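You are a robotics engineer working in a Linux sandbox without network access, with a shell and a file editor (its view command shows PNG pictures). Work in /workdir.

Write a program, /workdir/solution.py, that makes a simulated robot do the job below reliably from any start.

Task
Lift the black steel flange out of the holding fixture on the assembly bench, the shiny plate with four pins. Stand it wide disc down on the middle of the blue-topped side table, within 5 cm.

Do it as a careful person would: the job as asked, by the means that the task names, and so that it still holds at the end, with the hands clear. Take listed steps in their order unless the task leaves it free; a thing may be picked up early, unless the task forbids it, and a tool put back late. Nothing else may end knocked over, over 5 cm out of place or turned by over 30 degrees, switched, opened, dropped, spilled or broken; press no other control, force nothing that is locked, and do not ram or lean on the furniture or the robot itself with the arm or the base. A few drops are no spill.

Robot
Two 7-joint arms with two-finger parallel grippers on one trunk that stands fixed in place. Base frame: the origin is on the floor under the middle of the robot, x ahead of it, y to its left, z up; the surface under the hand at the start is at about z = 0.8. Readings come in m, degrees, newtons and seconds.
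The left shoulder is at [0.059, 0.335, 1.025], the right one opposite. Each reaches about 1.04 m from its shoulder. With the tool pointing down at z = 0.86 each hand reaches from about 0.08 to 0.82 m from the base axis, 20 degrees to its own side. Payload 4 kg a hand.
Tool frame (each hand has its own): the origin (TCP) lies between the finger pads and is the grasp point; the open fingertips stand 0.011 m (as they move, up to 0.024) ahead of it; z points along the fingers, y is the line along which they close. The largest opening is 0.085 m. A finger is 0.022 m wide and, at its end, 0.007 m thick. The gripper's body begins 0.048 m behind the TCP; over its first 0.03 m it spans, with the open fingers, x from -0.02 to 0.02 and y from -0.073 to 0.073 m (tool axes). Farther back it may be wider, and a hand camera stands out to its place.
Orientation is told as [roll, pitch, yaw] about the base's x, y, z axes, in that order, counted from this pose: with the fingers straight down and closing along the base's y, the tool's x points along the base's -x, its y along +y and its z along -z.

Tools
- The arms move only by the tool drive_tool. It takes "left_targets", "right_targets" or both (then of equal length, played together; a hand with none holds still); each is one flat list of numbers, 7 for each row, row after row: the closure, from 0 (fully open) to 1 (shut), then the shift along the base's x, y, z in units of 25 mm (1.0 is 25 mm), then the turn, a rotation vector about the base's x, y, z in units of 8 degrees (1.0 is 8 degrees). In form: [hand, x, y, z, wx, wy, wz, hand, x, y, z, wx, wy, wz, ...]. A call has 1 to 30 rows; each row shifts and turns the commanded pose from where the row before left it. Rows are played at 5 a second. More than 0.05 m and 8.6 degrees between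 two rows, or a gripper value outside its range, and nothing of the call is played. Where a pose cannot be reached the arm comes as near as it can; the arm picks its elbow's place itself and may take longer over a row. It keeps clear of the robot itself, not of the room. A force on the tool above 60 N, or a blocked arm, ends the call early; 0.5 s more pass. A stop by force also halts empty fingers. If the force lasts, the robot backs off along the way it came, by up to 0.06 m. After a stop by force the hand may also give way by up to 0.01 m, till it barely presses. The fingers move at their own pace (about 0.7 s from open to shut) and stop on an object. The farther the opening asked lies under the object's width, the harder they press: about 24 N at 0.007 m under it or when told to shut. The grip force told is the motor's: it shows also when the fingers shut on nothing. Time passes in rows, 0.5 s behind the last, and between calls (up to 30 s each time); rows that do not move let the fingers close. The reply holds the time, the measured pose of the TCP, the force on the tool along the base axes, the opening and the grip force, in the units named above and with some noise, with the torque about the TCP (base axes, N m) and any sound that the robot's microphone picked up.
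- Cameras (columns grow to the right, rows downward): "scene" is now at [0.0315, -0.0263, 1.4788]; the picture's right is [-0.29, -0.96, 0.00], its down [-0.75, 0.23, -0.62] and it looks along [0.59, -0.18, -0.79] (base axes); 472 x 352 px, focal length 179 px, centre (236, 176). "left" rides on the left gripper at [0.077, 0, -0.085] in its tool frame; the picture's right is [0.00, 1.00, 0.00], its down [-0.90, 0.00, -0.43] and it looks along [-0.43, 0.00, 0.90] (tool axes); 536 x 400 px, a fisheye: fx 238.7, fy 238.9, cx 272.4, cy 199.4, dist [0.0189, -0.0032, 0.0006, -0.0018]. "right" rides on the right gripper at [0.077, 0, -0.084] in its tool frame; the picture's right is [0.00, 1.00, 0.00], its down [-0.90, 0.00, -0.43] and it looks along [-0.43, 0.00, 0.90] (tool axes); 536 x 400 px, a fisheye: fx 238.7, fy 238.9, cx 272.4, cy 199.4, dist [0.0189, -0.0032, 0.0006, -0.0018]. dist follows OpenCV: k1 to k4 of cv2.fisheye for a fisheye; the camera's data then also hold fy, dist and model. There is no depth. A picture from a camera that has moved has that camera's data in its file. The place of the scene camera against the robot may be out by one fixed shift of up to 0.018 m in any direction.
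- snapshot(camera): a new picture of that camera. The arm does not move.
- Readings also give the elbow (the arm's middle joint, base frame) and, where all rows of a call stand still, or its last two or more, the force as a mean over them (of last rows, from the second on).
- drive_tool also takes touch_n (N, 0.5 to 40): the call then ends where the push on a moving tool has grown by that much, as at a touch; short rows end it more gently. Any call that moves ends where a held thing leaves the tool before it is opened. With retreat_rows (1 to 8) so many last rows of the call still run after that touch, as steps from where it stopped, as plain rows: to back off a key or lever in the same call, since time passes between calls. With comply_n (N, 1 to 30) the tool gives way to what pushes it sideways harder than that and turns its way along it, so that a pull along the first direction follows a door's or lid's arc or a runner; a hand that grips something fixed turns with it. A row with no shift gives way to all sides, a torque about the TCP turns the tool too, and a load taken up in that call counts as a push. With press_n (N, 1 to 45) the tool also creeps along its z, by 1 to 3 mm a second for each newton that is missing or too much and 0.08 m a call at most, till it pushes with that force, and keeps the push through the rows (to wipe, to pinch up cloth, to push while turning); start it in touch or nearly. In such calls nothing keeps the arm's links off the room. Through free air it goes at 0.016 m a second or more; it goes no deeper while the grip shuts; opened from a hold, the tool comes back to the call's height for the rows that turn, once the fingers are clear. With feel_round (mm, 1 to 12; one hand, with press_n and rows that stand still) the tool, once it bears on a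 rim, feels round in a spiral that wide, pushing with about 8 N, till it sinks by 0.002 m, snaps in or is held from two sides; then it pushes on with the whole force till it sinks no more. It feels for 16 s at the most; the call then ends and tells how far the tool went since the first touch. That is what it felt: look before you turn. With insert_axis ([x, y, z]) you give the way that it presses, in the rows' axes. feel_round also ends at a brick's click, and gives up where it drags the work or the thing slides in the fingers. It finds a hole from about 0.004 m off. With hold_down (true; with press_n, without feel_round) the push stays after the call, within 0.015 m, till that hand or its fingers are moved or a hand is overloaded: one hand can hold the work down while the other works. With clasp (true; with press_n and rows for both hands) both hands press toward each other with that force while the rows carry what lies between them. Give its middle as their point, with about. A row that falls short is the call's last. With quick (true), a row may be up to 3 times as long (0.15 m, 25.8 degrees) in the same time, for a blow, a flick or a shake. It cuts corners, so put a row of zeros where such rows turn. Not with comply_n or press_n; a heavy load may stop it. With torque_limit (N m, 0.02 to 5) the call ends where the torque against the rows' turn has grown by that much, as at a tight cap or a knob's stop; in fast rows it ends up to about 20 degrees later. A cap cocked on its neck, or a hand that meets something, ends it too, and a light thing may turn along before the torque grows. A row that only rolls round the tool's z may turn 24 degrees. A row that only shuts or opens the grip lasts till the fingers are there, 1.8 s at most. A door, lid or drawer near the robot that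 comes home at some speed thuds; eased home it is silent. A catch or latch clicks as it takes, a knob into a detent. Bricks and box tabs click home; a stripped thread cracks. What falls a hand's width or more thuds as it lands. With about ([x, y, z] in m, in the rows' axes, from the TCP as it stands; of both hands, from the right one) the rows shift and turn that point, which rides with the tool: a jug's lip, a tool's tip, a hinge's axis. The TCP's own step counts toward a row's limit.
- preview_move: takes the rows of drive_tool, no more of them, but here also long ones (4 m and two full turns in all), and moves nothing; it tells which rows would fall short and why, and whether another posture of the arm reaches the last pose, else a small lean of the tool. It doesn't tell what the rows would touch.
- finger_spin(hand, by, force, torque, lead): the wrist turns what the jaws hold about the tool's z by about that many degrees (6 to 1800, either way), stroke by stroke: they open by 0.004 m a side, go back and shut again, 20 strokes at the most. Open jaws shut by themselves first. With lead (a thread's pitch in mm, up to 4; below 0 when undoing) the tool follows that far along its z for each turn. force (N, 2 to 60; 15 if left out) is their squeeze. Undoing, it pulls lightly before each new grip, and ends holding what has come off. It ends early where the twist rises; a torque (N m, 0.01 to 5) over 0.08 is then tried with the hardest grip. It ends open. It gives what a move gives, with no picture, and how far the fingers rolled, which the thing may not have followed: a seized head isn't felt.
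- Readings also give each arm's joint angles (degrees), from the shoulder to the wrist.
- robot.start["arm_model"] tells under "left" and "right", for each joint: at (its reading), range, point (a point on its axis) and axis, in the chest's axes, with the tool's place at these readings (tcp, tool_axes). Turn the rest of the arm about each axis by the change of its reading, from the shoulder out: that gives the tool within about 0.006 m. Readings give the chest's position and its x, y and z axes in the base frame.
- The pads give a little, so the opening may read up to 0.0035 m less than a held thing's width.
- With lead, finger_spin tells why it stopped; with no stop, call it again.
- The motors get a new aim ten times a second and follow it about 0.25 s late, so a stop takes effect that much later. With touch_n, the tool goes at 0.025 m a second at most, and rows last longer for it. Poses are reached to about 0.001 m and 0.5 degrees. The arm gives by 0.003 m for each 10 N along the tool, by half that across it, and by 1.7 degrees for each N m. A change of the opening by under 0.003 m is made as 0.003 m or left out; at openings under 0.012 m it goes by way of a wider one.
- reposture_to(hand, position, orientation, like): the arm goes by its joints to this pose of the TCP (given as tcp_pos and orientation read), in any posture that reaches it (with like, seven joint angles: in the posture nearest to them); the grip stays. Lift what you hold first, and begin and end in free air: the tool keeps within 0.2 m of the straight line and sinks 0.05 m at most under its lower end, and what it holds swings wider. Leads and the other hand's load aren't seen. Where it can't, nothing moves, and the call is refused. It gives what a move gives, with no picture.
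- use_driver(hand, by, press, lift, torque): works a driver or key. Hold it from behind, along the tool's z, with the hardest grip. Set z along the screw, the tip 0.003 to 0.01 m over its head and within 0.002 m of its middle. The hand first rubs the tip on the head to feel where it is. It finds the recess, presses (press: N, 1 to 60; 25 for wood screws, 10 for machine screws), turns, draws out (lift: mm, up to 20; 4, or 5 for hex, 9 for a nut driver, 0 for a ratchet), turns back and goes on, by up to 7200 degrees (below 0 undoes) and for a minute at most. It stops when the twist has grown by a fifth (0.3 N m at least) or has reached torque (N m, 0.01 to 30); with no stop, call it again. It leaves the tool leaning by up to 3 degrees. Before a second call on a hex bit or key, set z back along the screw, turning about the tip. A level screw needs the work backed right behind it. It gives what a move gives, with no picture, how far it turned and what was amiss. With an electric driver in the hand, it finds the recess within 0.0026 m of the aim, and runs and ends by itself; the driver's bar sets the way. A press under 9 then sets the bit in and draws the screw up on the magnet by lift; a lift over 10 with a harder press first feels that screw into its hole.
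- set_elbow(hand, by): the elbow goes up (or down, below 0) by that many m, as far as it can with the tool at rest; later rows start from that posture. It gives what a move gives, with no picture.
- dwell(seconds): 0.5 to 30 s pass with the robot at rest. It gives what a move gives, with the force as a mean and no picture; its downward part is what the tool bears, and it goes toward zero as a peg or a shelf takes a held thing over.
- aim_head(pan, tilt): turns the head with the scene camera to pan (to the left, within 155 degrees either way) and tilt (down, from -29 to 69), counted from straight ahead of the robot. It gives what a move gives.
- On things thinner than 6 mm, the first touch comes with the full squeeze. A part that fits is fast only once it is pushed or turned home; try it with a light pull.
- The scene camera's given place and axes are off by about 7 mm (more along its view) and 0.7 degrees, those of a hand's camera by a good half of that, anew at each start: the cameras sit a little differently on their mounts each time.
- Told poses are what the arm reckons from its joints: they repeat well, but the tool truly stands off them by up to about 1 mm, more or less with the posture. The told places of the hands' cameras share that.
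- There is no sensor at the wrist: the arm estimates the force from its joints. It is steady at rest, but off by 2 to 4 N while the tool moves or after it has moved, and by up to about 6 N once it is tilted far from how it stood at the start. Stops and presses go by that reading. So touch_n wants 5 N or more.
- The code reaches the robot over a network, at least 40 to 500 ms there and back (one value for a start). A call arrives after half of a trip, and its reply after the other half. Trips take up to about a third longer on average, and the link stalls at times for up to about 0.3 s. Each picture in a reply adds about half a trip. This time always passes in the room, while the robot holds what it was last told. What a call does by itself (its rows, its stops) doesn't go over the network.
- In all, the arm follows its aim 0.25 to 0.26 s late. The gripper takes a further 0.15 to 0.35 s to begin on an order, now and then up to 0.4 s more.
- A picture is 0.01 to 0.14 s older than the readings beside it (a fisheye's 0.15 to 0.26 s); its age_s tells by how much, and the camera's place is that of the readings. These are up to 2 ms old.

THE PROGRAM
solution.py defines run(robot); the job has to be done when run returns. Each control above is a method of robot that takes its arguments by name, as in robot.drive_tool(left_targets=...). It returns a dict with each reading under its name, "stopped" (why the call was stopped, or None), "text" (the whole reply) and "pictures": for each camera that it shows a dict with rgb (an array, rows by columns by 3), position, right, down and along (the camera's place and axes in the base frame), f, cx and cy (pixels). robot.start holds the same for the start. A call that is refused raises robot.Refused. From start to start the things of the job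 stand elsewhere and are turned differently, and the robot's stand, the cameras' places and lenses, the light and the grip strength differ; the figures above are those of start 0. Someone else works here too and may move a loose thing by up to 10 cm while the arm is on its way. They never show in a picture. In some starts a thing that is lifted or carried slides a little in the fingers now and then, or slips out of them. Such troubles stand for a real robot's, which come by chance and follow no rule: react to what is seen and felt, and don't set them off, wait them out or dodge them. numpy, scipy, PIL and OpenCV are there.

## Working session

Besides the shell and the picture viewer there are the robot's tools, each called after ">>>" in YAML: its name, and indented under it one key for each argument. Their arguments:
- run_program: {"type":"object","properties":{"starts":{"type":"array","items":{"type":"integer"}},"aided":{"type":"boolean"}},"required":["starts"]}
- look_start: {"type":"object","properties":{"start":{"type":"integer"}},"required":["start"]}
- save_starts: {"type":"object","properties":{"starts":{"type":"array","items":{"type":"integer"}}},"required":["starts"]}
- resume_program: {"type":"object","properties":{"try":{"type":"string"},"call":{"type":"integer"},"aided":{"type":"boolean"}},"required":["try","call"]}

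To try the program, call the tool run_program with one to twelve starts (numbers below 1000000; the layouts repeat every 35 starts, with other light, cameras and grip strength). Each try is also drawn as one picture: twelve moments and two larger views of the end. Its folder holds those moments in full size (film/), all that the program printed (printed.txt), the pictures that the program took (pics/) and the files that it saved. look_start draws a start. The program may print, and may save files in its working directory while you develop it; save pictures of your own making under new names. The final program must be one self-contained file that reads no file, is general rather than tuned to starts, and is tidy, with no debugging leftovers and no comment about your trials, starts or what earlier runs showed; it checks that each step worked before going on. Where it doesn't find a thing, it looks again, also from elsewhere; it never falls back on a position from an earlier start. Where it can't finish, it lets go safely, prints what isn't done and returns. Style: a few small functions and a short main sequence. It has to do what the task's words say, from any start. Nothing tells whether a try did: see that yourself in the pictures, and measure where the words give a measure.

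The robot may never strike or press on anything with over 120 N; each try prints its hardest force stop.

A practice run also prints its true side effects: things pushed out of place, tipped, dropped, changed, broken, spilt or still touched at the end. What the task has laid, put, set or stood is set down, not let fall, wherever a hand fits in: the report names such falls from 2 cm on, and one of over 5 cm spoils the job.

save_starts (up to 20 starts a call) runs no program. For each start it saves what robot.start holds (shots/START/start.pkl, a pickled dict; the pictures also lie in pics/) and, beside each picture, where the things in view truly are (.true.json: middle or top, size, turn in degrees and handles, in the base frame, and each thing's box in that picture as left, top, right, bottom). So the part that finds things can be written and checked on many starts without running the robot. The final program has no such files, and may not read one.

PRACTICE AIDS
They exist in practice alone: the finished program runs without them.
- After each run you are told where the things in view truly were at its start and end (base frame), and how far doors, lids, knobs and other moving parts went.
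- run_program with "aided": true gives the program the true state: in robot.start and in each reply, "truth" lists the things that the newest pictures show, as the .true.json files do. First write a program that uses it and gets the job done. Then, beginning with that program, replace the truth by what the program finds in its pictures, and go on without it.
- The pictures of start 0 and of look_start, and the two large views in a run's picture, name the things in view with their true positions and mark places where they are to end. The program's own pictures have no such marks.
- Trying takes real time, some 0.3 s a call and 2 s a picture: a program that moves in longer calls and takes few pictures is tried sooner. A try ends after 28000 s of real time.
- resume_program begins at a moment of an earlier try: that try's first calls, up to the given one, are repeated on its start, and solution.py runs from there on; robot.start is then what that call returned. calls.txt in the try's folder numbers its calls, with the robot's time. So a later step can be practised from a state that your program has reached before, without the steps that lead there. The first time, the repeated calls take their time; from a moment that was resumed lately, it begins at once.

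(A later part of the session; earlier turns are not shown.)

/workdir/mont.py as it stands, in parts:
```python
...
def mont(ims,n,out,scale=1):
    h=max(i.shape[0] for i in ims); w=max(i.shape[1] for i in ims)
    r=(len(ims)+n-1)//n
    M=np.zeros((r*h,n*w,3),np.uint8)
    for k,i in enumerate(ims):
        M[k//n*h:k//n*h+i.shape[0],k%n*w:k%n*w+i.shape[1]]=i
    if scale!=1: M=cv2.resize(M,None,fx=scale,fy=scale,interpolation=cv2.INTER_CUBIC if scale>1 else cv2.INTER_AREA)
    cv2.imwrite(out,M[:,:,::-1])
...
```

```bash
cd /workdir; ls -R runs/003_start2 | head -50; cat runs/003_start2/calls.txt | cut -c1-200; grep -a -E "PREVIEW|reach|left_tcp|left_joint|left_ori" runs/003_start2/printed.txt | cut -c1-600
```

```text
runs/003_start2:
calls.txt
film
film.png
log.pkl
pics
printed.txt
solution.py

runs/003_start2/film:
00_0s.png
01_0s.png
02_5s.png
03_5s.png
04_5s.png
05_5s.png
06_11s.png
07_11s.png
08_11s.png
09_11s.png
10_15s.png
11_15s.png

runs/003_start2/pics:
000_left.json
000_left.png
000_right.json
000_right.png
000_scene.json
000_scene.png
003_left.json
003_left.png
007_left.json
007_left.png
010_left.json
010_left.png
013_left.json
013_left.png
016_left.json
016_left.png
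020_left.json
020_left.png
023_left.json
023_left.png
1 0.2 s preview_move
2 3.7 s drive_tool
3 3.9 s snapshot
4 4.3 s preview_move
5 5.2 s drive_tool
6 5.5 s snapshot
7 5.9 s preview_move
8 6.8 s drive_tool
9 7.0 s snapshot
10 7.4 s preview_move
11 8.3 s drive_tool
12 8.6 s snapshot
13 9.0 s preview_move
14 9.9 s drive_tool
15 10.2 s snapshot
16 10.5 s preview_move
17 11.5 s drive_tool
18 11.7 s snapshot
19 12.1 s preview_move
20 13.0 s drive_tool
21 13.2 s snapshot
22 14.9 s aim_head
PREVIEW {'stopped': None, 'text': 'left hand would fall short: row 8, 9, 10, 11, 12 (row 8: joint 6, 7 at its end (1 is at the shoulder); short by 0.018 m and 5.0 degrees; another posture of the arm reaches the last pose)', 'left hand would fall short': 'row 8, 9, 10, 11, 12 (row 8: joint 6, 7 at its end (1 is at the shoulder); short by 0.018 m and 5.0 degrees; another posture of the arm reaches the last pose)', 'truth': [{'name': 'dark drive flange', 'centre': [0.79, 0.3, 0.902], 'size': [0.112, 0.11, 0.065], 'yaw': -90.0, 'tilt': 0, 'foot_top_z': [0.87, 0.935]}, {'name': 'side table', 'top':
left_tcp_pos: [0.4628, 0.4302, 1.1617]
left_orientation: [0.0, -0.2, 54.7]
left_joint angles: [31.4, 42.9, 110.3, 70.6, -46.2, 117.5, -175.3]
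left hand out of reach, approached as far as the arm can: row 8 (row 8: joint 6, 7 at its end (1 is at the shoulder); short by 0.018 m and 5.0 degrees)
head pan, tilt: [-12.7, 46.1] [] ['stopped', 'text', 'clock', 'left_tcp_pos', 'left_orientation', 'left_wrist_force', 'left_moment', 'left_width', 'left_finger_force', 'left_joint angles', 'left_elbow', 'left hand out of reach, approached as far as the arm can', 'right_tcp_pos', 'right_orientation', 'right_wrist_force', 'right_moment', 'right_width', 'right_finger_force', 'right_joint angles', 'right_elbow', "left joints allow a turn about the tool's z of", 'chest position', 'chest axes', 'head pan, tilt', 'truth', 'pictures']
PREVIEW {'stopped': None, 'text': 'left hand would fall short: row 1, 2, 3, 4, 5, 6, 7, 8, 9, 10, 11, 12, 13, 14, 15, 16 (row 1: joint 6, 7 at its end (1 is at the shoulder); short by 0.014 m and 7.0 degrees; another posture of the arm reaches the last pose)', 'left hand would fall short': 'row 1, 2, 3, 4, 5, 6, 7, 8, 9, 10, 11, 12, 13, 14, 15, 16 (row 1: joint 6, 7 at its end (1 is at the shoulder); short by 0.014 m and 7.0 degrees; another posture of the arm reaches the last pose)', 'truth': [{'name': 'dark drive flange', 'centre': [0.79, 0.3, 0.902], 'size': [0.112, 0.11, 0.065], 'yaw': -90
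left_tcp_pos: [0.4624, 0.4305, 1.1605]
left_orientation: [-0.1, -0.2, 55.2]
left_joint angles: [31.4, 43.0, 110.3, 70.9, -46.3, 117.4, -175.6]
left hand out of reach, approached as far as the arm can: row 1 (row 1: joint 6, 7 at its end (1 is at the shoulder); short by 0.014 m and 7.0 degrees)
head pan, tilt: [-12.7, 46.1] [] ['stopped', 'text', 'clock', 'left_tcp_pos', 'left_orientation', 'left_wrist_force', 'left_moment', 'left_width', 'left_finger_force', 'left_joint angles', 'left_elbow', 'left hand out of reach, approached as far as the arm can', 'right_tcp_pos', 'right_orientation', 'right_wrist_force', 'right_moment', 'right_width', 'right_finger_force', 'right_joint angles', 'right_elbow', "left joints allow a turn about the tool's z of", 'chest position', 'chest axes', 'head pan, tilt', 'truth', 'pictures']
PREVIEW {'stopped': None, 'text': 'left hand would fall short: row 1, 2, 3, 4, 5, 6, 7, 8, 9, 10, 11, 12, 13, 14, 15, 16 (row 1: joint 6, 7 at its end (1 is at the shoulder); short by 0.019 m and 8.0 degrees; another posture of the arm reaches the last pose)', 'left hand would fall short': 'row 1, 2, 3, 4, 5, 6, 7, 8, 9, 10, 11, 12, 13, 14, 15, 16 (row 1: joint 6, 7 at its end (1 is at the shoulder); short by 0.019 m and 8.0 degrees; another posture of the arm reaches the last pose)', 'truth': [{'name': 'dark drive flange', 'centre': [0.79, 0.3, 0.902], 'size': [0.112, 0.11, 0.065], 'yaw': -90
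left_tcp_pos: [0.4624, 0.4305, 1.1597]
left_orientation: [-0.6, -0.3, 55.7]
left_joint angles: [31.7, 42.9, 110.6, 71.6, -46.5, 117.0, -175.8]
left hand out of reach, approached as far as the arm can: row 1 (row 1: joint 6, 7 at its end (1 is at the shoulder); short by 0.019 m and 8.0 degrees)
head pan, tilt: [-12.7, 46.1] [] ['stopped', 'text', 'clock', 'left_tcp_pos', 'left_orientation', 'left_wrist_force', 'left_moment', 'left_width', 'left_finger_force', 'left_joint angles', 'left_elbow', 'left hand out of reach, approached as far as the arm can', 'right_tcp_pos', 'right_orientation', 'right_wrist_force', 'right_moment', 'right_width', 'right_finger_force', 'right_joint angles', 'right_elbow', "left joints allow a turn about the tool's z of", 'chest position', 'chest axes', 'head pan, tilt', 'truth', 'pictures']
PREVIEW {'stopped': None, 'text': 'left hand would fall short: row 1, 2, 3, 4, 5, 6, 7, 8, 9, 10, 11, 12, 13, 14, 15, 16 (row 1: joint 6, 7 at its end (1 is at the shoulder); short by 0.022 m and 7.0 degrees; another posture of the arm reaches the last pose)', 'left hand would fall short': 'row 1, 2, 3, 4, 5, 6, 7, 8, 9, 10, 11, 12, 13, 14, 15, 16 (row 1: joint 6, 7 at its end (1 is at the shoulder); short by 0.022 m and 7.0 degrees; another posture of the arm reaches the last pose)', 'truth': [{'name': 'dark drive flange', 'centre': [0.79, 0.3, 0.902], 'size': [0.112, 0.11, 0.065], 'yaw': -90
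left_tcp_pos: [0.4633, 0.4306, 1.1582]
left_orientation: [-0.5, -0.3, 55.7]
left_joint angles: [31.4, 43.7, 111.5, 71.7, -47.3, 117.6, -175.2]
left hand out of reach, approached as far as the arm can: row 1 (row 1: joint 6, 7 at its end (1 is at the shoulder); short by 0.022 m and 7.0 degrees)
head pan, tilt: [-12.7, 46.1] [] ['stopped', 'text', 'clock', 'left_tcp_pos', 'left_orientation', 'left_wrist_force', 'left_moment', 'left_width', 'left_finger_force', 'left_joint angles', 'left_elbow', 'left hand out of reach, approached as far as the arm can', 'right_tcp_pos', 'right_orientation', 'right_wrist_force', 'right_moment', 'right_width', 'right_finger_force', 'right_joint angles', 'right_elbow', "left joints allow a turn about the tool's z of", 'chest position', 'chest axes', 'head pan, tilt', 'truth', 'pictures']
PREVIEW {'stopped': None, 'text': 'left hand would fall short: row 1, 2, 3, 4, 5, 6, 7, 8, 9, 10, 11, 12, 13, 14, 15, 16, 17 (row 1: joint 6, 7 at its end (1 is at the shoulder); short by 0.016 m and 7.0 degrees; another posture of the arm reaches the last pose)', 'left hand would fall short': 'row 1, 2, 3, 4, 5, 6, 7, 8, 9, 10, 11, 12, 13, 14, 15, 16, 17 (row 1: joint 6, 7 at its end (1 is at the shoulder); short by 0.016 m and 7.0 degrees; another posture of the arm reaches the last pose)', 'truth': [{'name': 'dark drive flange', 'centre': [0.79, 0.3, 0.902], 'size': [0.112, 0.11, 0.065], 'y
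left_tcp_pos: [0.4635, 0.4305, 1.1571]
left_orientation: [-0.6, -0.3, 56.2]
left_joint angles: [31.4, 43.8, 111.6, 71.9, -47.4, 117.5, -175.6]
left hand out of reach, approached as far as the arm can: row 1 (row 1: joint 6, 7 at its end (1 is at the shoulder); short by 0.016 m and 7.0 degrees)
head pan, tilt: [-12.7, 46.1] [] ['stopped', 'text', 'clock', 'left_tcp_pos', 'left_orientation', 'left_wrist_force', 'left_moment', 'left_width', 'left_finger_force', 'left_joint angles', 'left_elbow', 'left hand out of reach, approached as far as the arm can', 'right_tcp_pos', 'right_orientation', 'right_wrist_force', 'right_moment', 'right_width', 'right_finger_force', 'right_joint angles', 'right_elbow', "left joints allow a turn about the tool's z of", 'chest position', 'chest axes', 'head pan, tilt', 'truth', 'pictures']
PREVIEW {'stopped': None, 'text': 'left hand would fall short: row 1, 2, 3, 4, 5, 6, 7, 8, 9, 10, 11, 12, 13, 14, 15, 16, 17 (row 1: joint 6, 7 at its end (1 is at the shoulder); short by 0.015 m and 7.0 degrees; another posture of the arm reaches the last pose)', 'left hand would fall short': 'row 1, 2, 3, 4, 5, 6, 7, 8, 9, 10, 11, 12, 13, 14, 15, 16, 17 (row 1: joint 6, 7 at its end (1 is at the shoulder); short by 0.015 m and 7.0 degrees; another posture of the arm reaches the last pose)', 'truth': [{'name': 'dark drive flange', 'centre': [0.79, 0.3, 0.902], 'size': [0.112, 0.11, 0.065], 'y
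left_tcp_pos: [0.4629, 0.4293, 1.154]
left_orientation: [-1.5, -0.2, 56.8]
left_joint angles: [31.8, 43.7, 111.8, 73.2, -47.8, 117.0, -175.7]
left hand out of reach, approached as far as the arm can: row 1 (row 1: joint 6, 7 at its end (1 is at the shoulder); short by 0.015 m and 7.0 degrees)
head pan, tilt: [-12.7, 46.1] [] ['stopped', 'text', 'clock', 'left_tcp_pos', 'left_orientation', 'left_wrist_force', 'left_moment', 'left_width', 'left_finger_force', 'left_joint angles', 'left_elbow', 'left hand out of reach, approached as far as the arm can', 'right_tcp_pos', 'right_orientation', 'right_wrist_force', 'right_moment', 'right_width', 'right_finger_force', 'right_joint angles', 'right_elbow', "left joints allow a turn about the tool's z of", 'chest position', 'chest axes', 'head pan, tilt', 'truth', 'pictures']
PREVIEW {'stopped': None, 'text': 'left hand would fall short: row 1, 2, 3, 4, 5, 6, 7, 8, 9, 10, 11, 12, 13, 14, 15, 16, 17, 18, 19, 20, 21, 22 (row 1: joint 6, 7 at its end (1 is at the shoulder); short by 0.015 m and 7.0 degrees; another posture of the arm reaches the last pose)', 'left hand would fall short': 'row 1, 2, 3, 4, 5, 6, 7, 8, 9, 10, 11, 12, 13, 14, 15, 16, 17, 18, 19, 20, 21, 22 (row 1: joint 6, 7 at its end (1 is at the shoulder); short by 0.015 m and 7.0 degrees; another posture of the arm reaches the last pose)', 'truth': [{'name': 'dark drive flange', 'centre': [0.79, 0.3, 
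left_tcp_pos: [0.4639, 0.4285, 1.1524]
left_orientation: [-1.9, -0.3, 57.3]
left_joint angles: [31.6, 44.7, 113.3, 73.8, -49.1, 117.6, -175.2]
left hand out of reach, approached as far as the arm can: row 1 (row 1: joint 6, 7 at its end (1 is at the shoulder); short by 0.015 m and 7.0 degrees)
head pan, tilt: [-12.7, 46.1] [] ['stopped', 'text', 'clock', 'left_tcp_pos', 'left_orientation', 'left_wrist_force', 'left_moment', 'left_width', 'left_finger_force', 'left_joint angles', 'left_elbow', 'left hand out of reach, approached as far as the arm can', 'right_tcp_pos', 'right_orientation', 'right_wrist_force', 'right_moment', 'right_width', 'right_finger_force', 'right_joint angles', 'right_elbow', "left joints allow a turn about the tool's z of", 'chest position', 'chest axes', 'head pan, tilt', 'truth', 'pictures']
left_tcp_pos: [0.4639, 0.4285, 1.1526]
left_orientation: [-1.9, -0.3, 57.2]
left_joint angles: [31.6, 44.7, 113.2, 73.8, -49.1, 117.6, -175.2]
```

View /workdir/runs/003_start2/film.png

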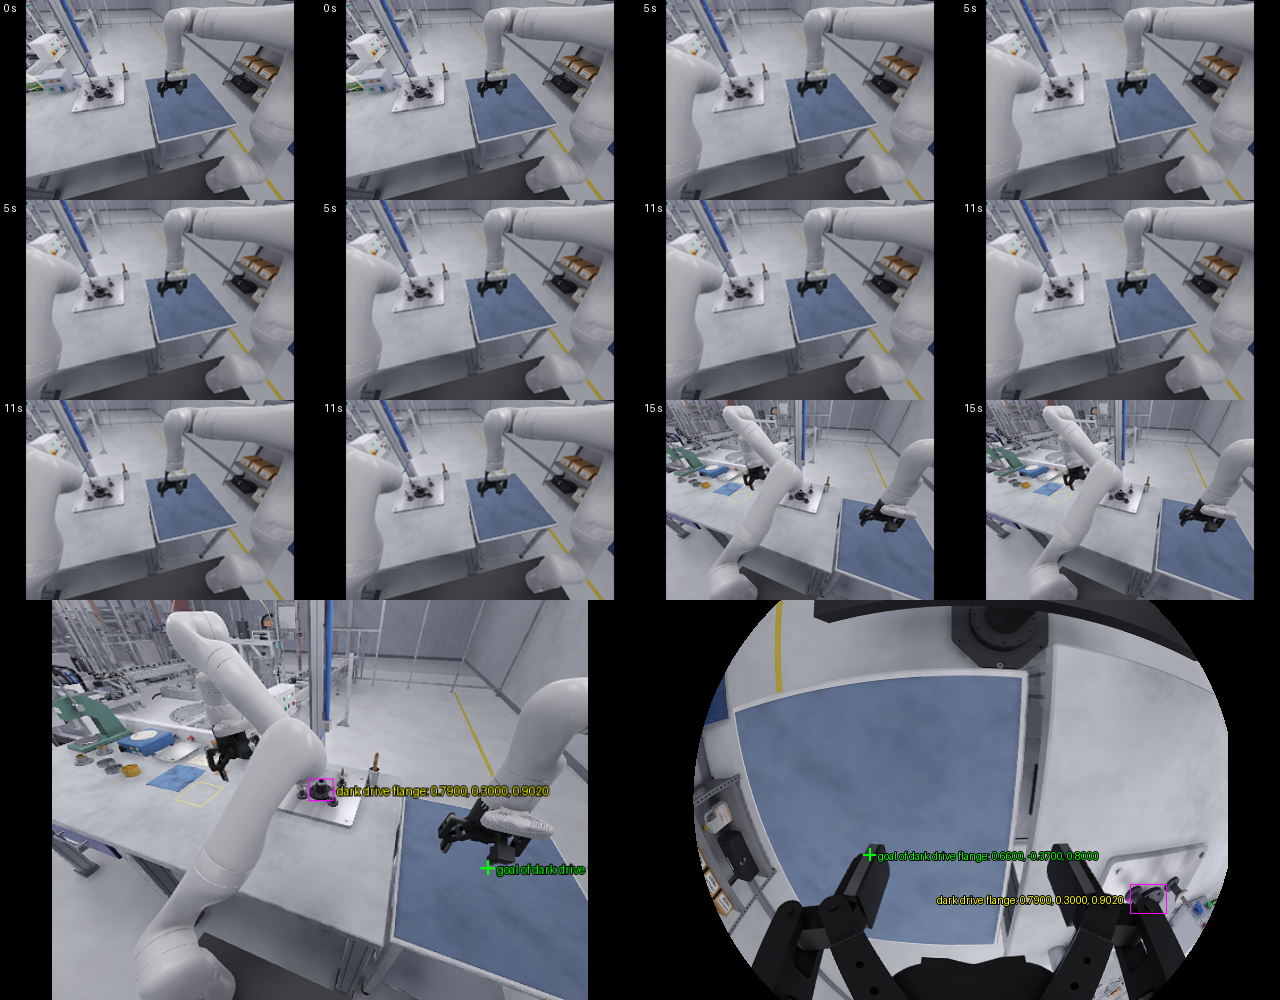

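```bash
cd /workdir; cat > kin.py <<'E'
import numpy as np,pickle
from scipy.spatial.transform import Rotation as Rot
from scipy.optimize import least_squares
R0=np.diag([-1.,1,-1])
def tool(yaw,tilt,roll=0):
    return (Rot.from_euler('z',yaw,degrees=True)*Rot.from_euler('y',-tilt,degrees=True)*Rot.from_euler('z',roll,degrees=True)).as_matrix()@R0
def fk(m,q,chest=np.array([0,0,1.025])):
    R=np.eye(3); t=np.zeros(3); P=[]
    for a,p,d in zip(np.array(m['axis']),np.array(m['point']),np.radians(np.array(q)-m['at'])):
        P.append(R@p+t+chest)
        Q=Rot.from_rotvec(a/np.linalg.norm(a)*d).as_matrix()
        t=t+R@(p-Q@p); R=R@Q
    return R@m['tcp']+t+chest, R@np.array(m['tool_axes']).T, P
def ik(m,p,R,q0,w=1e-4):
    lo,hi=np.array(m['range']).T
    def res(q):
        a,B,_=fk(m,q); return np.r_[a-p,0.3*Rot.from_matrix(B@R.T).as_rotvec(),w*np.radians(q-q0)]
    s=least_squares(res,np.clip(q0,lo+2,hi-2),bounds=(lo+1,hi-1))
    return s.x,np.linalg.norm(s.fun[:6])
if __name__=='__main__':
    st=pickle.load(open('shots/2/start.pkl','rb')); np.set_printoptions(precision=3,suppress=True,linewidth=150)
    for h,sg in(('left',1),('right',-1)):
        m=st['arm_model'][h]
        print(h,m['at'],fk(m,np.zeros(7))[2],fk(m,np.zeros(7))[:2])
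    m=st['arm_model']['left']
    for p in [(0.79,0.3,0.92),(0.84,0.25,0.92),(0.84,0.25,1.02),(0.66,-0.37,0.85),(0.71,-0.42,0.85),(0.55,-0.25,0.85)]:
        yaw=np.degrees(np.arctan2(p[1]-0.335,p[0]-0.059))
        for tilt in range(0,90,5):
            q,e=ik(m,np.array(p),tool(yaw,tilt,180),np.array([-yaw,60,0,40,0,60,0.]))
            if e<1e-3: print(p,round(yaw),tilt,q);break
E
python3 kin.py
```

```text
left [-14.09, 5.06, 30.39, 76.93, -2.62, 98.57, -135.94] [array([0.06 , 0.33 , 0.897]), array([0.06 , 0.335, 1.025]), array([0.06 , 0.342, 1.235]), array([0.06 , 0.335, 1.446]), array([0.06 , 0.329, 1.654]), array([0.06 , 0.329, 1.76 ]), array([0.06 , 0.329, 1.927])] (array([0.06 , 0.329, 2.07 ]), array([[-1.,  0.,  0.],
       [-0., -1., -0.],
       [ 0., -0.,  1.]]))
right [-11.32, 17.82, -48.26, 83.11, 13.25, 84.93, 143.26] [array([ 0.06 , -0.33 ,  0.897]), array([ 0.06 , -0.335,  1.025]), array([ 0.06 , -0.342,  1.235]), array([ 0.06 , -0.335,  1.446]), array([ 0.06 , -0.329,  1.654]), array([ 0.06 , -0.329,  1.76 ]), array([ 0.06 , -0.329,  1.928])] (array([ 0.06 , -0.329,  2.07 ]), array([[-1., -0., -0.],
       [ 0., -1., -0.],
       [-0., -0.,  1.]]))
(0.79, 0.3, 0.92) -3 5 [ 2.271 69.596  0.532 10.    -0.566 95.401  0.56 ]
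(0.84, 0.25, 0.92) -6 15 [ 5.752 68.84   0.43  13.452 -0.559 82.705  0.563]
(0.84, 0.25, 1.02) -6 20 [   8.395   66.468  103.953    3.    -103.016   94.165    0.936]
(0.66, -0.37, 0.85) -50 40 [49.295 77.143  0.319 18.614 -0.653 44.24   0.519]
(0.71, -0.42, 0.85) -49 60 [48.904 83.299 -0.158 19.472 -0.646 17.226  0.906]
(0.55, -0.25, 0.85) -50 10 [49.738 68.677  0.273 25.544 -0.329 75.775  0.387]
```

```bash
cd /workdir; cat > solution.py <<'E'
import numpy as np, pickle
from scipy.spatial.transform import Rotation as Rot
R0=np.diag([-1.,1,-1])
def pose(r,h):
    return np.array(r[h+'_tcp_pos']), Rot.from_euler('xyz',r[h+'_orientation'],degrees=True).as_matrix()@R0
def tool(yaw,tilt,roll=0):
    return (Rot.from_euler('z',yaw,degrees=True)*Rot.from_euler('y',-tilt,degrees=True)*Rot.from_euler('z',roll,degrees=True)).as_matrix()@R0
def rows(r,h,p,R,g,step=0.035):
    p0,Ra=pose(r,h); d=np.array(p)-p0; w=Rot.from_matrix(R@Ra.T).as_rotvec(degrees=True)
    n=int(max(1,np.ceil(np.linalg.norm(d)/step),np.ceil(np.linalg.norm(w)/8)))
    return [g,*(d/n/0.025),*(w/n/8)]*n
def brief(r,h):
    print(r['clock'],r['stopped'],[r[h+k] for k in('_tcp_pos','_orientation','_wrist_force','_moment','_width','_finger_force','_joint angles')],[ (k,r[k]) for k in r if 'reach' in k or 'sound' in k])
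def run(robot):
    r=robot.start; log=[]
    f=[t for t in r['truth'] if 'flange' in t['name']][0]['centre']; f=np.array(f)
    h='left'
    def go(p,R,g=0,snap=True,**kw):
        nonlocal r
        rw=[float(x) for x in rows(r,h,p,R,g)]
        r=robot.drive_tool(left_targets=rw,**kw); brief(r,h)
        if snap: s=robot.snapshot(camera=h); log.append((r,s))
    R=tool(0,20,180)
    r=robot.reposture_to(hand=h,position=[0.6,0.33,1.15],orientation=Rot.from_matrix(R@R0).as_euler('xyz',degrees=True).tolist(),like=[0,30,0,60,0,70,0]); brief(r,h)
    log.append((r,robot.snapshot(camera=h)))
    go(f+[-0.12,0,0.17],tool(0,25,180))
    go(f+[-0.05,0,0.13],tool(0,25,180))
    go(f+[-0.03,0,0.09],tool(0,25,180))
    go(f+[-0.14,0,0.09],tool(0,60,180))
    go(f+[-0.2,0,0.03],tool(0,75,180))
    go(f+[-0.12,0.12,0.09],tool(-45,60,180))
    pickle.dump(log,open('log.pkl','wb'))
E
```

```text
(no output)
```

>>> run_program:
  starts: [2]
  aided: true

```text
start 2: the program ran to its end; ended at 22 s after 14 calls; force stops 0; side effects: none; picture: runs/004_start2/film.png
truly, at the start (base frame, m): dark drive flange middle [0.79, 0.3, 0.902], turned -90.0 degrees; side table top [0.66, -0.37, 0.8], turned -90.0 degrees
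truly, at the end (base frame, m): dark drive flange middle [0.79, 0.3, 0.902], turned -90.0 degrees; side table top [0.66, -0.37, 0.8], turned -90.0 degrees; air valve middle [0.877, 0.605, 0.906], turned to 0.0 degrees (shut 0.0, open 90.0); check button middle [0.881, 0.68, 0.905], slid to -0.0 (shut 0.0, open 0.004)
truly, parts that move: air valve turns from 0 (shut) to 90 (open) degrees: 0 at the start, 0 to 0 on the way, 0 at the end; check button slides from 0 (shut) to 4 (open) mm: -0 at the start, -0 to -0 on the way, -0 at the end
7.5 None [[0.5996, 0.3303, 1.15], [-0.1, 20.0, 179.9], [-1.1, 0.8, 1.8], [-0.25, -0.12, -0.21], 0.0853, 0.1, [-7.5, 17.0, -10.9, 70.9, 4.2, 72.3, -2.8]] []
9.4 None [[0.6704, 0.2994, 1.0723], [-0.1, 24.9, 179.9], [-2.5, -0.7, 0.1], [0.03, -0.27, -0.01], 0.0853, 0.0, [-2.7, 24.6, -9.9, 75.8, 7.9, 55.3, -8.4]] []
11.2 None [[0.7402, 0.2998, 1.0317], [-0.1, 24.8, 179.9], [-1.9, -1.5, 2.9], [-0.15, -0.1, 0.07], 0.0853, 0.0, [-2.5, 35.7, -10.8, 64.9, 10.2, 55.4, -8.8]] []
12.7 None [[0.7597, 0.3008, 0.9919], [0.1, 25.3, -180.0], [-1.6, -1.0, 1.5], [0.0, 0.01, -0.05], 0.0853, 0.1, [-2.3, 39.5, -10.2, 65.7, 10.6, 50.3, -9.1]] []
15.2 None [[0.6497, 0.2996, 0.992], [0.9, 60.0, -179.2], [-1.4, -0.5, 1.8], [-0.39, 0.08, -0.04], 0.0853, 0.2, [24.5, 23.0, 25.1, 127.0, 8.4, -28.5, -16.6]] []
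18.4 None [[0.5958, 0.2994, 0.9368], [0.2, 73.7, -179.5], [0.0, -3.1, 3.5], [-0.35, 0.45, 0.22], 0.0853, 0.1, [-8.0, 45.1, -20.8, 144.8, -11.0, -83.9, 13.3]] [('left hand out of reach, approached as far as the arm can', 'row 3 (row 3: joint 4 at its end (1 is at the shoulder); short by 0.007 m and 1.0 degrees)')]
21.9 None [[0.6703, 0.4204, 0.9926], [-0.2, 59.9, 134.5], [-0.4, -0.8, 1.9], [-0.16, 0.24, -0.03], 0.0853, 0.0, [-43.8, 40.7, -16.4, 90.3, 116.6, -55.3, -61.0]] []
```

```bash
cd /workdir; python3 -c "
import pickle,mont
L=pickle.load(open('runs/004_start2/log.pkl','rb'))
mont.mont([s['pictures']['left']['rgb'] for r,s in L[1:]],3,'v/a.png',1.2)
"
```

```text
(no output)
```

View /workdir/v/a.png

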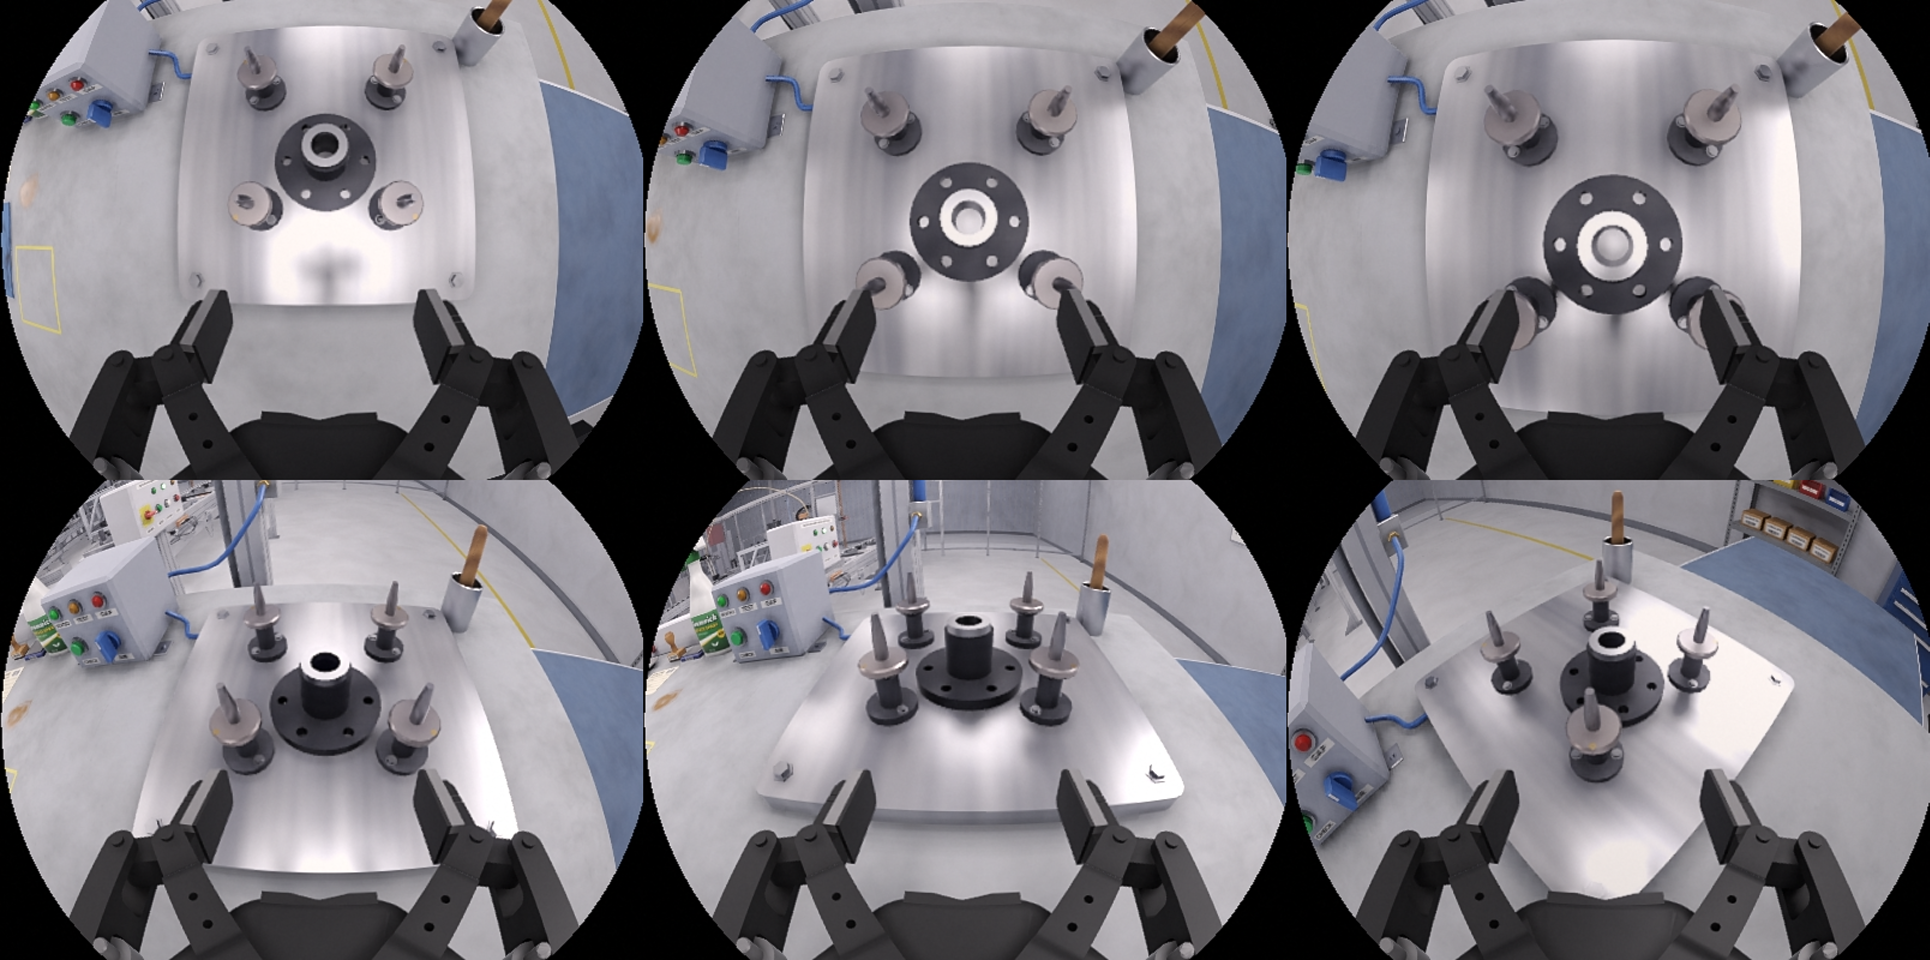

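```bash
cd /workdir; cat > cam.py <<'E'
import numpy as np,cv2
def project(pic,P):
    d=np.asarray(P,float)-pic['position']
    x,y,z=d@pic['right'],d@pic['down'],d@pic['along']
    if pic.get('model')=='fisheye':
        r=np.hypot(x,y)+1e-12; t=np.arctan2(r,z); k=pic['dist']
        s=t*(1+k[0]*t**2+k[1]*t**4+k[2]*t**6+k[3]*t**8)/r
        return np.stack([pic['cx']+pic['f']*x*s,pic['cy']+pic['fy']*y*s],-1)
    z=np.where(z>1e-3,z,1e-9)
    return np.stack([pic['cx']+pic['f']*x/z,pic['cy']+pic['f']*y/z],-1)
def ray(pic,uv):
    u,v=uv; x=(u-pic['cx'])/pic['f']; y=(v-pic['cy'])/pic.get('fy',pic['f'])
    if pic.get('model')=='fisheye':
        x,y=cv2.fisheye.undistortPoints(np.array([[[x,y]]],float),np.eye(3),np.array(pic['dist'])).ravel()
    d=x*pic['right']+y*pic['down']+pic['along']; return d/np.linalg.norm(d)
def tri(pics,uvs):
    A=0;b=0
    for p,uv in zip(pics,uvs):
        d=ray(p,uv); M=np.eye(3)-np.outer(d,d); A=A+M; b=b+M@p['position']
    return np.linalg.solve(A,b)
def ortho(pic,c,z,half,res):
    g=np.arange(-half,half+res/2,res)
    X,Y=np.meshgrid(c[0]-g,c[1]-g,indexing='ij')
    uv=project(pic,np.stack([X,Y,np.full_like(X,z)],-1)).astype(np.float32)
    return cv2.remap(pic['rgb'],uv[...,0],uv[...,1],cv2.INTER_LINEAR)
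E
python3 -c "
import pickle,mont,numpy as np
from cam import *
np.set_printoptions(precision=4,suppress=True)
L=pickle.load(open('runs/004_start2/log.pkl','rb'))
P=[s['pictures']['left'] for r,s in L[1:]]
def m(k,u,v): return ((u-k%3*643.2)/1.2,(v-k//3*480)/1.2)
def T(name,*a): print(name,tri([P[k] for k,_,_ in a],[m(*x) for x in a]))
T('tip far left',(0,245,47),(1,866,88),(2,1486,88),(3,259,586),(4,910,572))
T('tip far right',(0,403,46),(1,1072,87),(2,1735,87),(3,395,582),(4,1029,572))
T('tip near left',(3,222,684),(4,875,614),(5,1589,688))
T('tip near right',(3,429,683),(4,1062,612))
T('collar near left',(0,251,203),(3,235,722),(4,883,664))
T('hub top',(0,325,145),(1,969,217),(2,1612,246),(3,325,662),(4,969,621),(5,1611,639))
T('bolt near left',(0,197,279),(4,783,771))
T('bolt far left',(0,212,48),(1,835,75),(2,1462,73),(3,223,614))
T('brush top',(3,482,525),(4,1102,535),(5,1617,491))
T('hole',(0,287,161),(1,923,222),(2,1560,244),(3,283,700),(4,926,668))
mont.mont([ortho(P[2],(.79,.3),z,.1,.0004) for z in (0.882,0.935)]+[ortho(P[1],(.79,.3),z,.1,.0004) for z in (0.882,0.92)],4,'v/a.png')
"
```

```text
tip far left [0.8818 0.3747 0.9594]
tip far right [0.8814 0.2313 0.9615]
tip near left [0.7414 0.373  0.9605]
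tip near right [0.7429 0.2314 0.9609]
collar near left [0.7381 0.3734 0.9168]
hub top [0.7896 0.3026 0.9322]
bolt near left [0.6565 0.4529 0.8707]
bolt far left [0.9597 0.4541 0.8711]
brush top [0.9776 0.1039 1.0142]
hole [0.7888 0.3445 0.8805]
```

View /workdir/v/a.png

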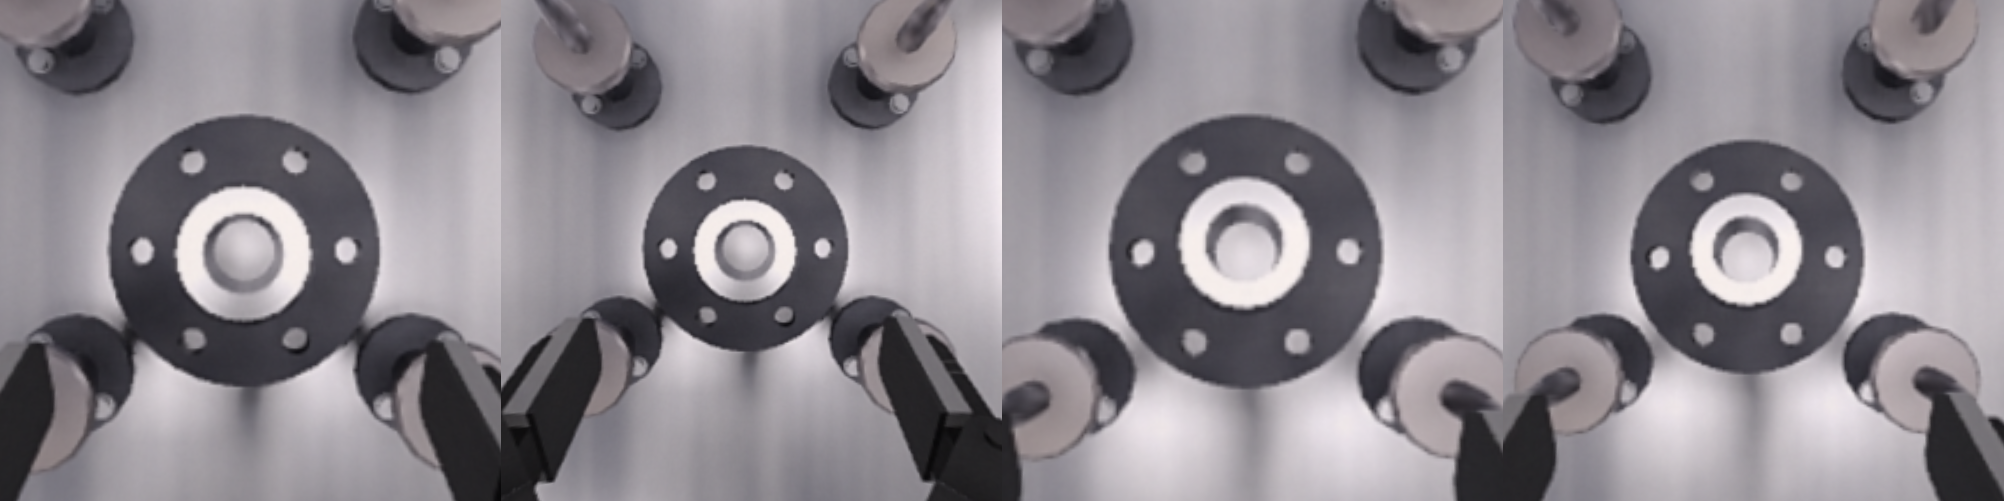

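```bash
cd /workdir; cat > solution.py <<'E'
import numpy as np, pickle
from scipy.spatial.transform import Rotation as Rot
R0=np.diag([-1.,1,-1]); UP=np.array([0,0,1.])
def tool(yaw,tilt,roll=180):
    return (Rot.from_euler('z',yaw,degrees=True)*Rot.from_euler('y',-tilt,degrees=True)*Rot.from_euler('z',roll,degrees=True)).as_matrix()@R0
class B:
    def __init__(s,robot): s.robot=robot; s.r=robot.start; s.log=[]; s.truth={}; s.note(s.r)
    def note(s,r):
        for t in r.get('truth',[]): s.truth[t['name']]=t
    def pose(s,h): return np.array(s.r[h+'_tcp_pos']), Rot.from_euler('xyz',s.r[h+'_orientation'],degrees=True).as_matrix()@R0
    def brief(s,h,tag):
        r=s.r; s.note(r); f=s.truth['dark drive flange']
        print(tag,h[0],r['clock'],r['stopped'],*[r[h+k] for k in('_tcp_pos','_wrist_force','_width','_finger_force')],[round(x) for x in r[h+'_joint angles']],f['centre'],f['tilt'],[(k,r[k]) for k in r if 'reach' in k or 'sound' in k or 'hear' in k])
    def go(s,h,p,R,g,tag,step=0.03,**kw):
        p0,Ra=s.pose(h); d=np.array(p)-p0; w=Rot.from_matrix(R@Ra.T).as_rotvec(degrees=True)
        n=int(min(30,max(1,np.ceil(np.linalg.norm(d)/step),np.ceil(np.linalg.norm(w)/7))))
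        s.r=s.robot.drive_tool(**{h+'_targets':[float(x) for x in [g,*(d/n/0.025),*(w/n/8)]*n]},**kw); s.brief(h,tag)
    def grip(s,h,g,tag):
        s.r=s.robot.drive_tool(**{h+'_targets':[g,0,0,0,0,0,0]*3}); s.brief(h,tag)
    def snap(s,h,tag):
        q=s.robot.snapshot(camera=h); s.note(q); s.log.append(dict(tag=tag,cam=h,pic=q['pictures'][h],r=s.r,truth=dict(s.truth)))
    def sh(s,h): return np.array(s.robot.start['arm_model'][h]['point'][1])+s.robot.start['chest position']
    def yaw(s,h,p): d=p-s.sh(h); return np.degrees(np.arctan2(d[1],d[0]))
    def reach(s,h,p,R): return np.linalg.norm(p-0.31*R[:,2]-s.sh(h))<0.722
    def repost(s,h,p,R):
        y=s.yaw(h,p)*(-1 if h=='left' else 1)
        s.r=s.robot.reposture_to(hand=h,position=list(map(float,p)),orientation=Rot.from_matrix(R@R0).as_euler('xyz',degrees=True).tolist(),like=[y,30,0,60,0,70,0]); s.brief(h,'repost')
    def flange(s): return np.array(s.truth['dark drive flange']['centre'])-UP*0.032
def park(b,h,first=False):
    y=(1 if h=='left' else -1)*12
    p=b.sh(h)+[0.42*np.cos(np.radians(y)),0.42*np.sin(np.radians(y)),0.17]
    if first: b.repost(h,p,tool(y,15))
    else: b.go(h,p,tool(y,15),0,'park',0.045)
def unit(y): return np.array([np.cos(np.radians(y)),np.sin(np.radians(y)),0])
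def leg(b,h,goal):
    f=b.flange(); y=b.yaw(h,f)
    b.go(h,f-0.14*unit(y)+UP*0.22,tool(y,25),0,'look1',0.045); b.snap(h,'look1')
    for k in range(3):
        f=b.flange(); y=b.yaw(h,f)
        b.go(h,f-0.034*unit(y)+UP*0.135,tool(y,25),0,'look2'); b.snap(h,'look2')
        if np.linalg.norm(b.flange()-f)<0.005: break
    for tilt in range(15,50,2):
        if b.reach(h,f+UP*0.16,tool(y,tilt)): break
    R=tool(y,tilt); print('tilt',tilt)
    b.go(h,f+UP*0.11,R,0.15,'hover'); b.snap(h,'hover')
    f=b.flange()
    b.go(h,f+UP*0.043,R,0.15,'down',0.01,touch_n=10); b.snap(h,'down')
    b.grip(h,1,'close'); b.snap(h,'closed')
    fx=f[2]>0.84
    b.go(h,f+UP*(0.043+(0.115 if fx else 0.025)),R,1,'lift',0.012)
    b.grip(h,1,'weigh'); b.snap(h,'lifted')
    if b.r[h+'_width']<0.03: return False
    z=b.pose(h)[0][2]
    t=goal.copy()
    near=np.array([goal[0]-0.2,goal[1]-np.sign(goal[1])*0.17,goal[2]])
    for a in np.linspace(0,1,21):
        t=goal+a*(near-goal); R=tool(b.yaw(h,t),tilt)
        if b.reach(h,np.r_[t[:2],z],R): break
    b.go(h,np.r_[t[:2],z],R,1,'carry',0.025); b.snap(h,'carried')
    if b.r[h+'_width']<0.03: return False
    if fx: b.go(h,t+UP*0.085,R,1,'lower',0.02)
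    if b.r[h+'_width']<0.03: return False
    b.go(h,t+UP*0.03,R,1,'touch',0.003,touch_n=8)
    b.grip(h,1,'rest'); b.snap(h,'set')
    b.grip(h,0,'open')
    b.go(h,b.pose(h)[0]+UP*0.1-0.03*unit(b.yaw(h,t)),tool(b.yaw(h,t),25),0,'up'); b.snap(h,'after')
    return True
def run(robot):
    b=B(robot)
    try:
        goal=np.array(b.truth['side table']['top'])
        h2='right' if goal[1]<0 else 'left'; h1='left' if h2=='right' else 'right'
        park(b,h2,True)
        y=b.yaw(h2,goal)
        b.go(h2,goal-0.1*unit(y)+UP*0.4,tool(y,25),0,'survey',0.045); b.snap(h2,'survey')
        park(b,h2); park(b,h1,True)
        last=None
        for k in range(5):
            f=b.flange()
            if np.linalg.norm(f-goal)<0.02: break
            h=h2 if np.linalg.norm((f-b.sh(h2))[:2])<0.75 else h1
            if last and last!=h: park(b,last)
            last=h
            if not leg(b,h,goal):
                b.go(h,b.pose(h)[0]+UP*0.08,b.pose(h)[1],0,'lost'); b.snap(h,'lost')
        y=b.yaw(h,goal)
        b.go(h,goal-0.1*unit(y)+UP*0.3,tool(y,25),0,'end',0.045); b.snap(h,'end')
    finally:
        pickle.dump(b.log,open('log.pkl','wb'))
E
```

```text
(no output)
```

>>> run_program:
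  starts: [2]
  aided: true

```text
start 2: the program ran to its end; ended at 125 s after 73 calls; force stops 1, the hardest at 61 N; side effects: none; picture: runs/005_start2/film.png
truly, at the start (base frame, m): dark drive flange middle [0.79, 0.3, 0.902], turned -90.0 degrees; side table top [0.66, -0.37, 0.8], turned -90.0 degrees
truly, at the end (base frame, m): dark drive flange middle [0.659, -0.37, 0.832], turned -139.0 degrees; side table top [0.66, -0.37, 0.8], turned -90.0 degrees
truly, parts that move: air valve turns from 0 (shut) to 90 (open) degrees: 0 at the start, 0 to 0 on the way, 0 at the end; check button slides from 0 (shut) to 4 (open) mm: -0 at the start, -0 to -0 on the way, -0 at the end
[-1.5, 0.1, -10.9] 0.0464 36.3 [40, 60, -31, 54, 33, 57, -16] [0.513, -0.245, 0.839] 5 []
rest l 83.8 None [0.513, -0.2454, 0.8509] [-1.5, 0.3, -11.0] 0.0464 36.2 [40, 60, -31, 54, 33, 57, -16] [0.513, -0.244, 0.839] 5 []
open l 86.9 None [0.5138, -0.2451, 0.8503] [-0.6, -0.3, 1.7] 0.0853 0.0 [40, 60, -31, 54, 33, 56, -16] [0.516, -0.246, 0.832] 0 []
up l 88.7 None [0.495, -0.2214, 0.9512] [-3.2, -0.8, 0.3] 0.0853 0.0 [36, 45, -32, 69, 32, 48, -19] [0.516, -0.246, 0.832] 0 []
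park l 93.1 None [0.4694, 0.4218, 1.1938] [-2.6, -0.5, 1.7] 0.0853 0.2 [-22, 4, -10, 77, 1, 84, 0] [0.516, -0.246, 0.832] 0 []
look1 r 95.3 None [0.3777, -0.2735, 1.0205] [0.1, 0.5, -1.0] 0.0853 0.0 [-22, -14, -24, 128, -14, 41, 18] [0.516, -0.246, 0.832] 0 []
look2 r 97.4 None [0.483, -0.2514, 0.9351] [1.8, -1.1, -1.3] 0.0853 0.0 [-14, 13, -27, 124, 17, 21, -16] [0.516, -0.246, 0.832] 0 []
tilt 15
hover r 99.4 None [0.5156, -0.2467, 0.9094] [1.6, -2.0, -2.6] 0.0724 0.1 [-10, 23, -27, 110, 20, 35, -18] [0.516, -0.246, 0.832] 0 []
down r 103.2 None [0.5166, -0.2455, 0.8432] [1.0, -2.0, -0.5] 0.0724 0.1 [-4, 30, -20, 115, 26, 23, -24] [0.516, -0.246, 0.832] 0 []
close r 105.8 None [0.5166, -0.2458, 0.8429] [2.2, -2.8, 0.5] 0.0468 38.0 [-4, 30, -20, 115, 26, 24, -24] [0.515, -0.246, 0.832] 0 []
lift r 107.6 None [0.5159, -0.2462, 0.8677] [-0.2, 0.4, -14.7] 0.0464 37.0 [-7, 27, -23, 114, 23, 28, -21] [0.514, -0.246, 0.857] 0 []
weigh r 109.0 None [0.5162, -0.2462, 0.8681] [-0.1, 0.4, -14.8] 0.0464 36.7 [-7, 27, -23, 113, 23, 28, -21] [0.514, -0.246, 0.858] 0 []
carry r 112.4 None [0.6599, -0.3701, 0.8686] [-0.4, 0.2, -14.5] 0.0464 37.5 [-16, 41, -21, 86, 22, 41, -16] [0.658, -0.37, 0.858] 1 []
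touch r 115.9 stopped in row 12 (right hand): the force on the tool changed by as much as was asked; the commanded pose now lies on the row's line, as far along as the tool got [0.66, -0.37, 0.8431] [2.3, -0.4, -12.0] 0.0464 36.9 [-16, 43, -20, 87, 23, 38, -17] [0.658, -0.37, 0.833] 0 []
rest r 118.0 None [0.6608, -0.3702, 0.8429] [2.7, 1.5, -10.9] 0.0464 37.0 [-16, 44, -20, 87, 23, 38, -17] [0.659, -0.37, 0.833] 0 []
open r 120.2 None [0.6602, -0.3702, 0.842] [1.4, 0.6, -1.5] 0.0853 0.0 [-16, 44, -20, 87, 23, 38, -17] [0.659, -0.37, 0.832] 0 []
up r 121.8 None [0.6302, -0.3685, 0.9422] [2.0, -2.9, -0.9] 0.0853 0.2 [-19, 28, -22, 99, 21, 32, -17] [0.659, -0.37, 0.832] 0 []
end r 124.5 None [0.5602, -0.3642, 1.099] [2.0, -1.0, -0.4] 0.0853 0.0 [-28, 10, -28, 92, 8, 54, -6] [0.659, -0.37, 0.832] 0 []
```

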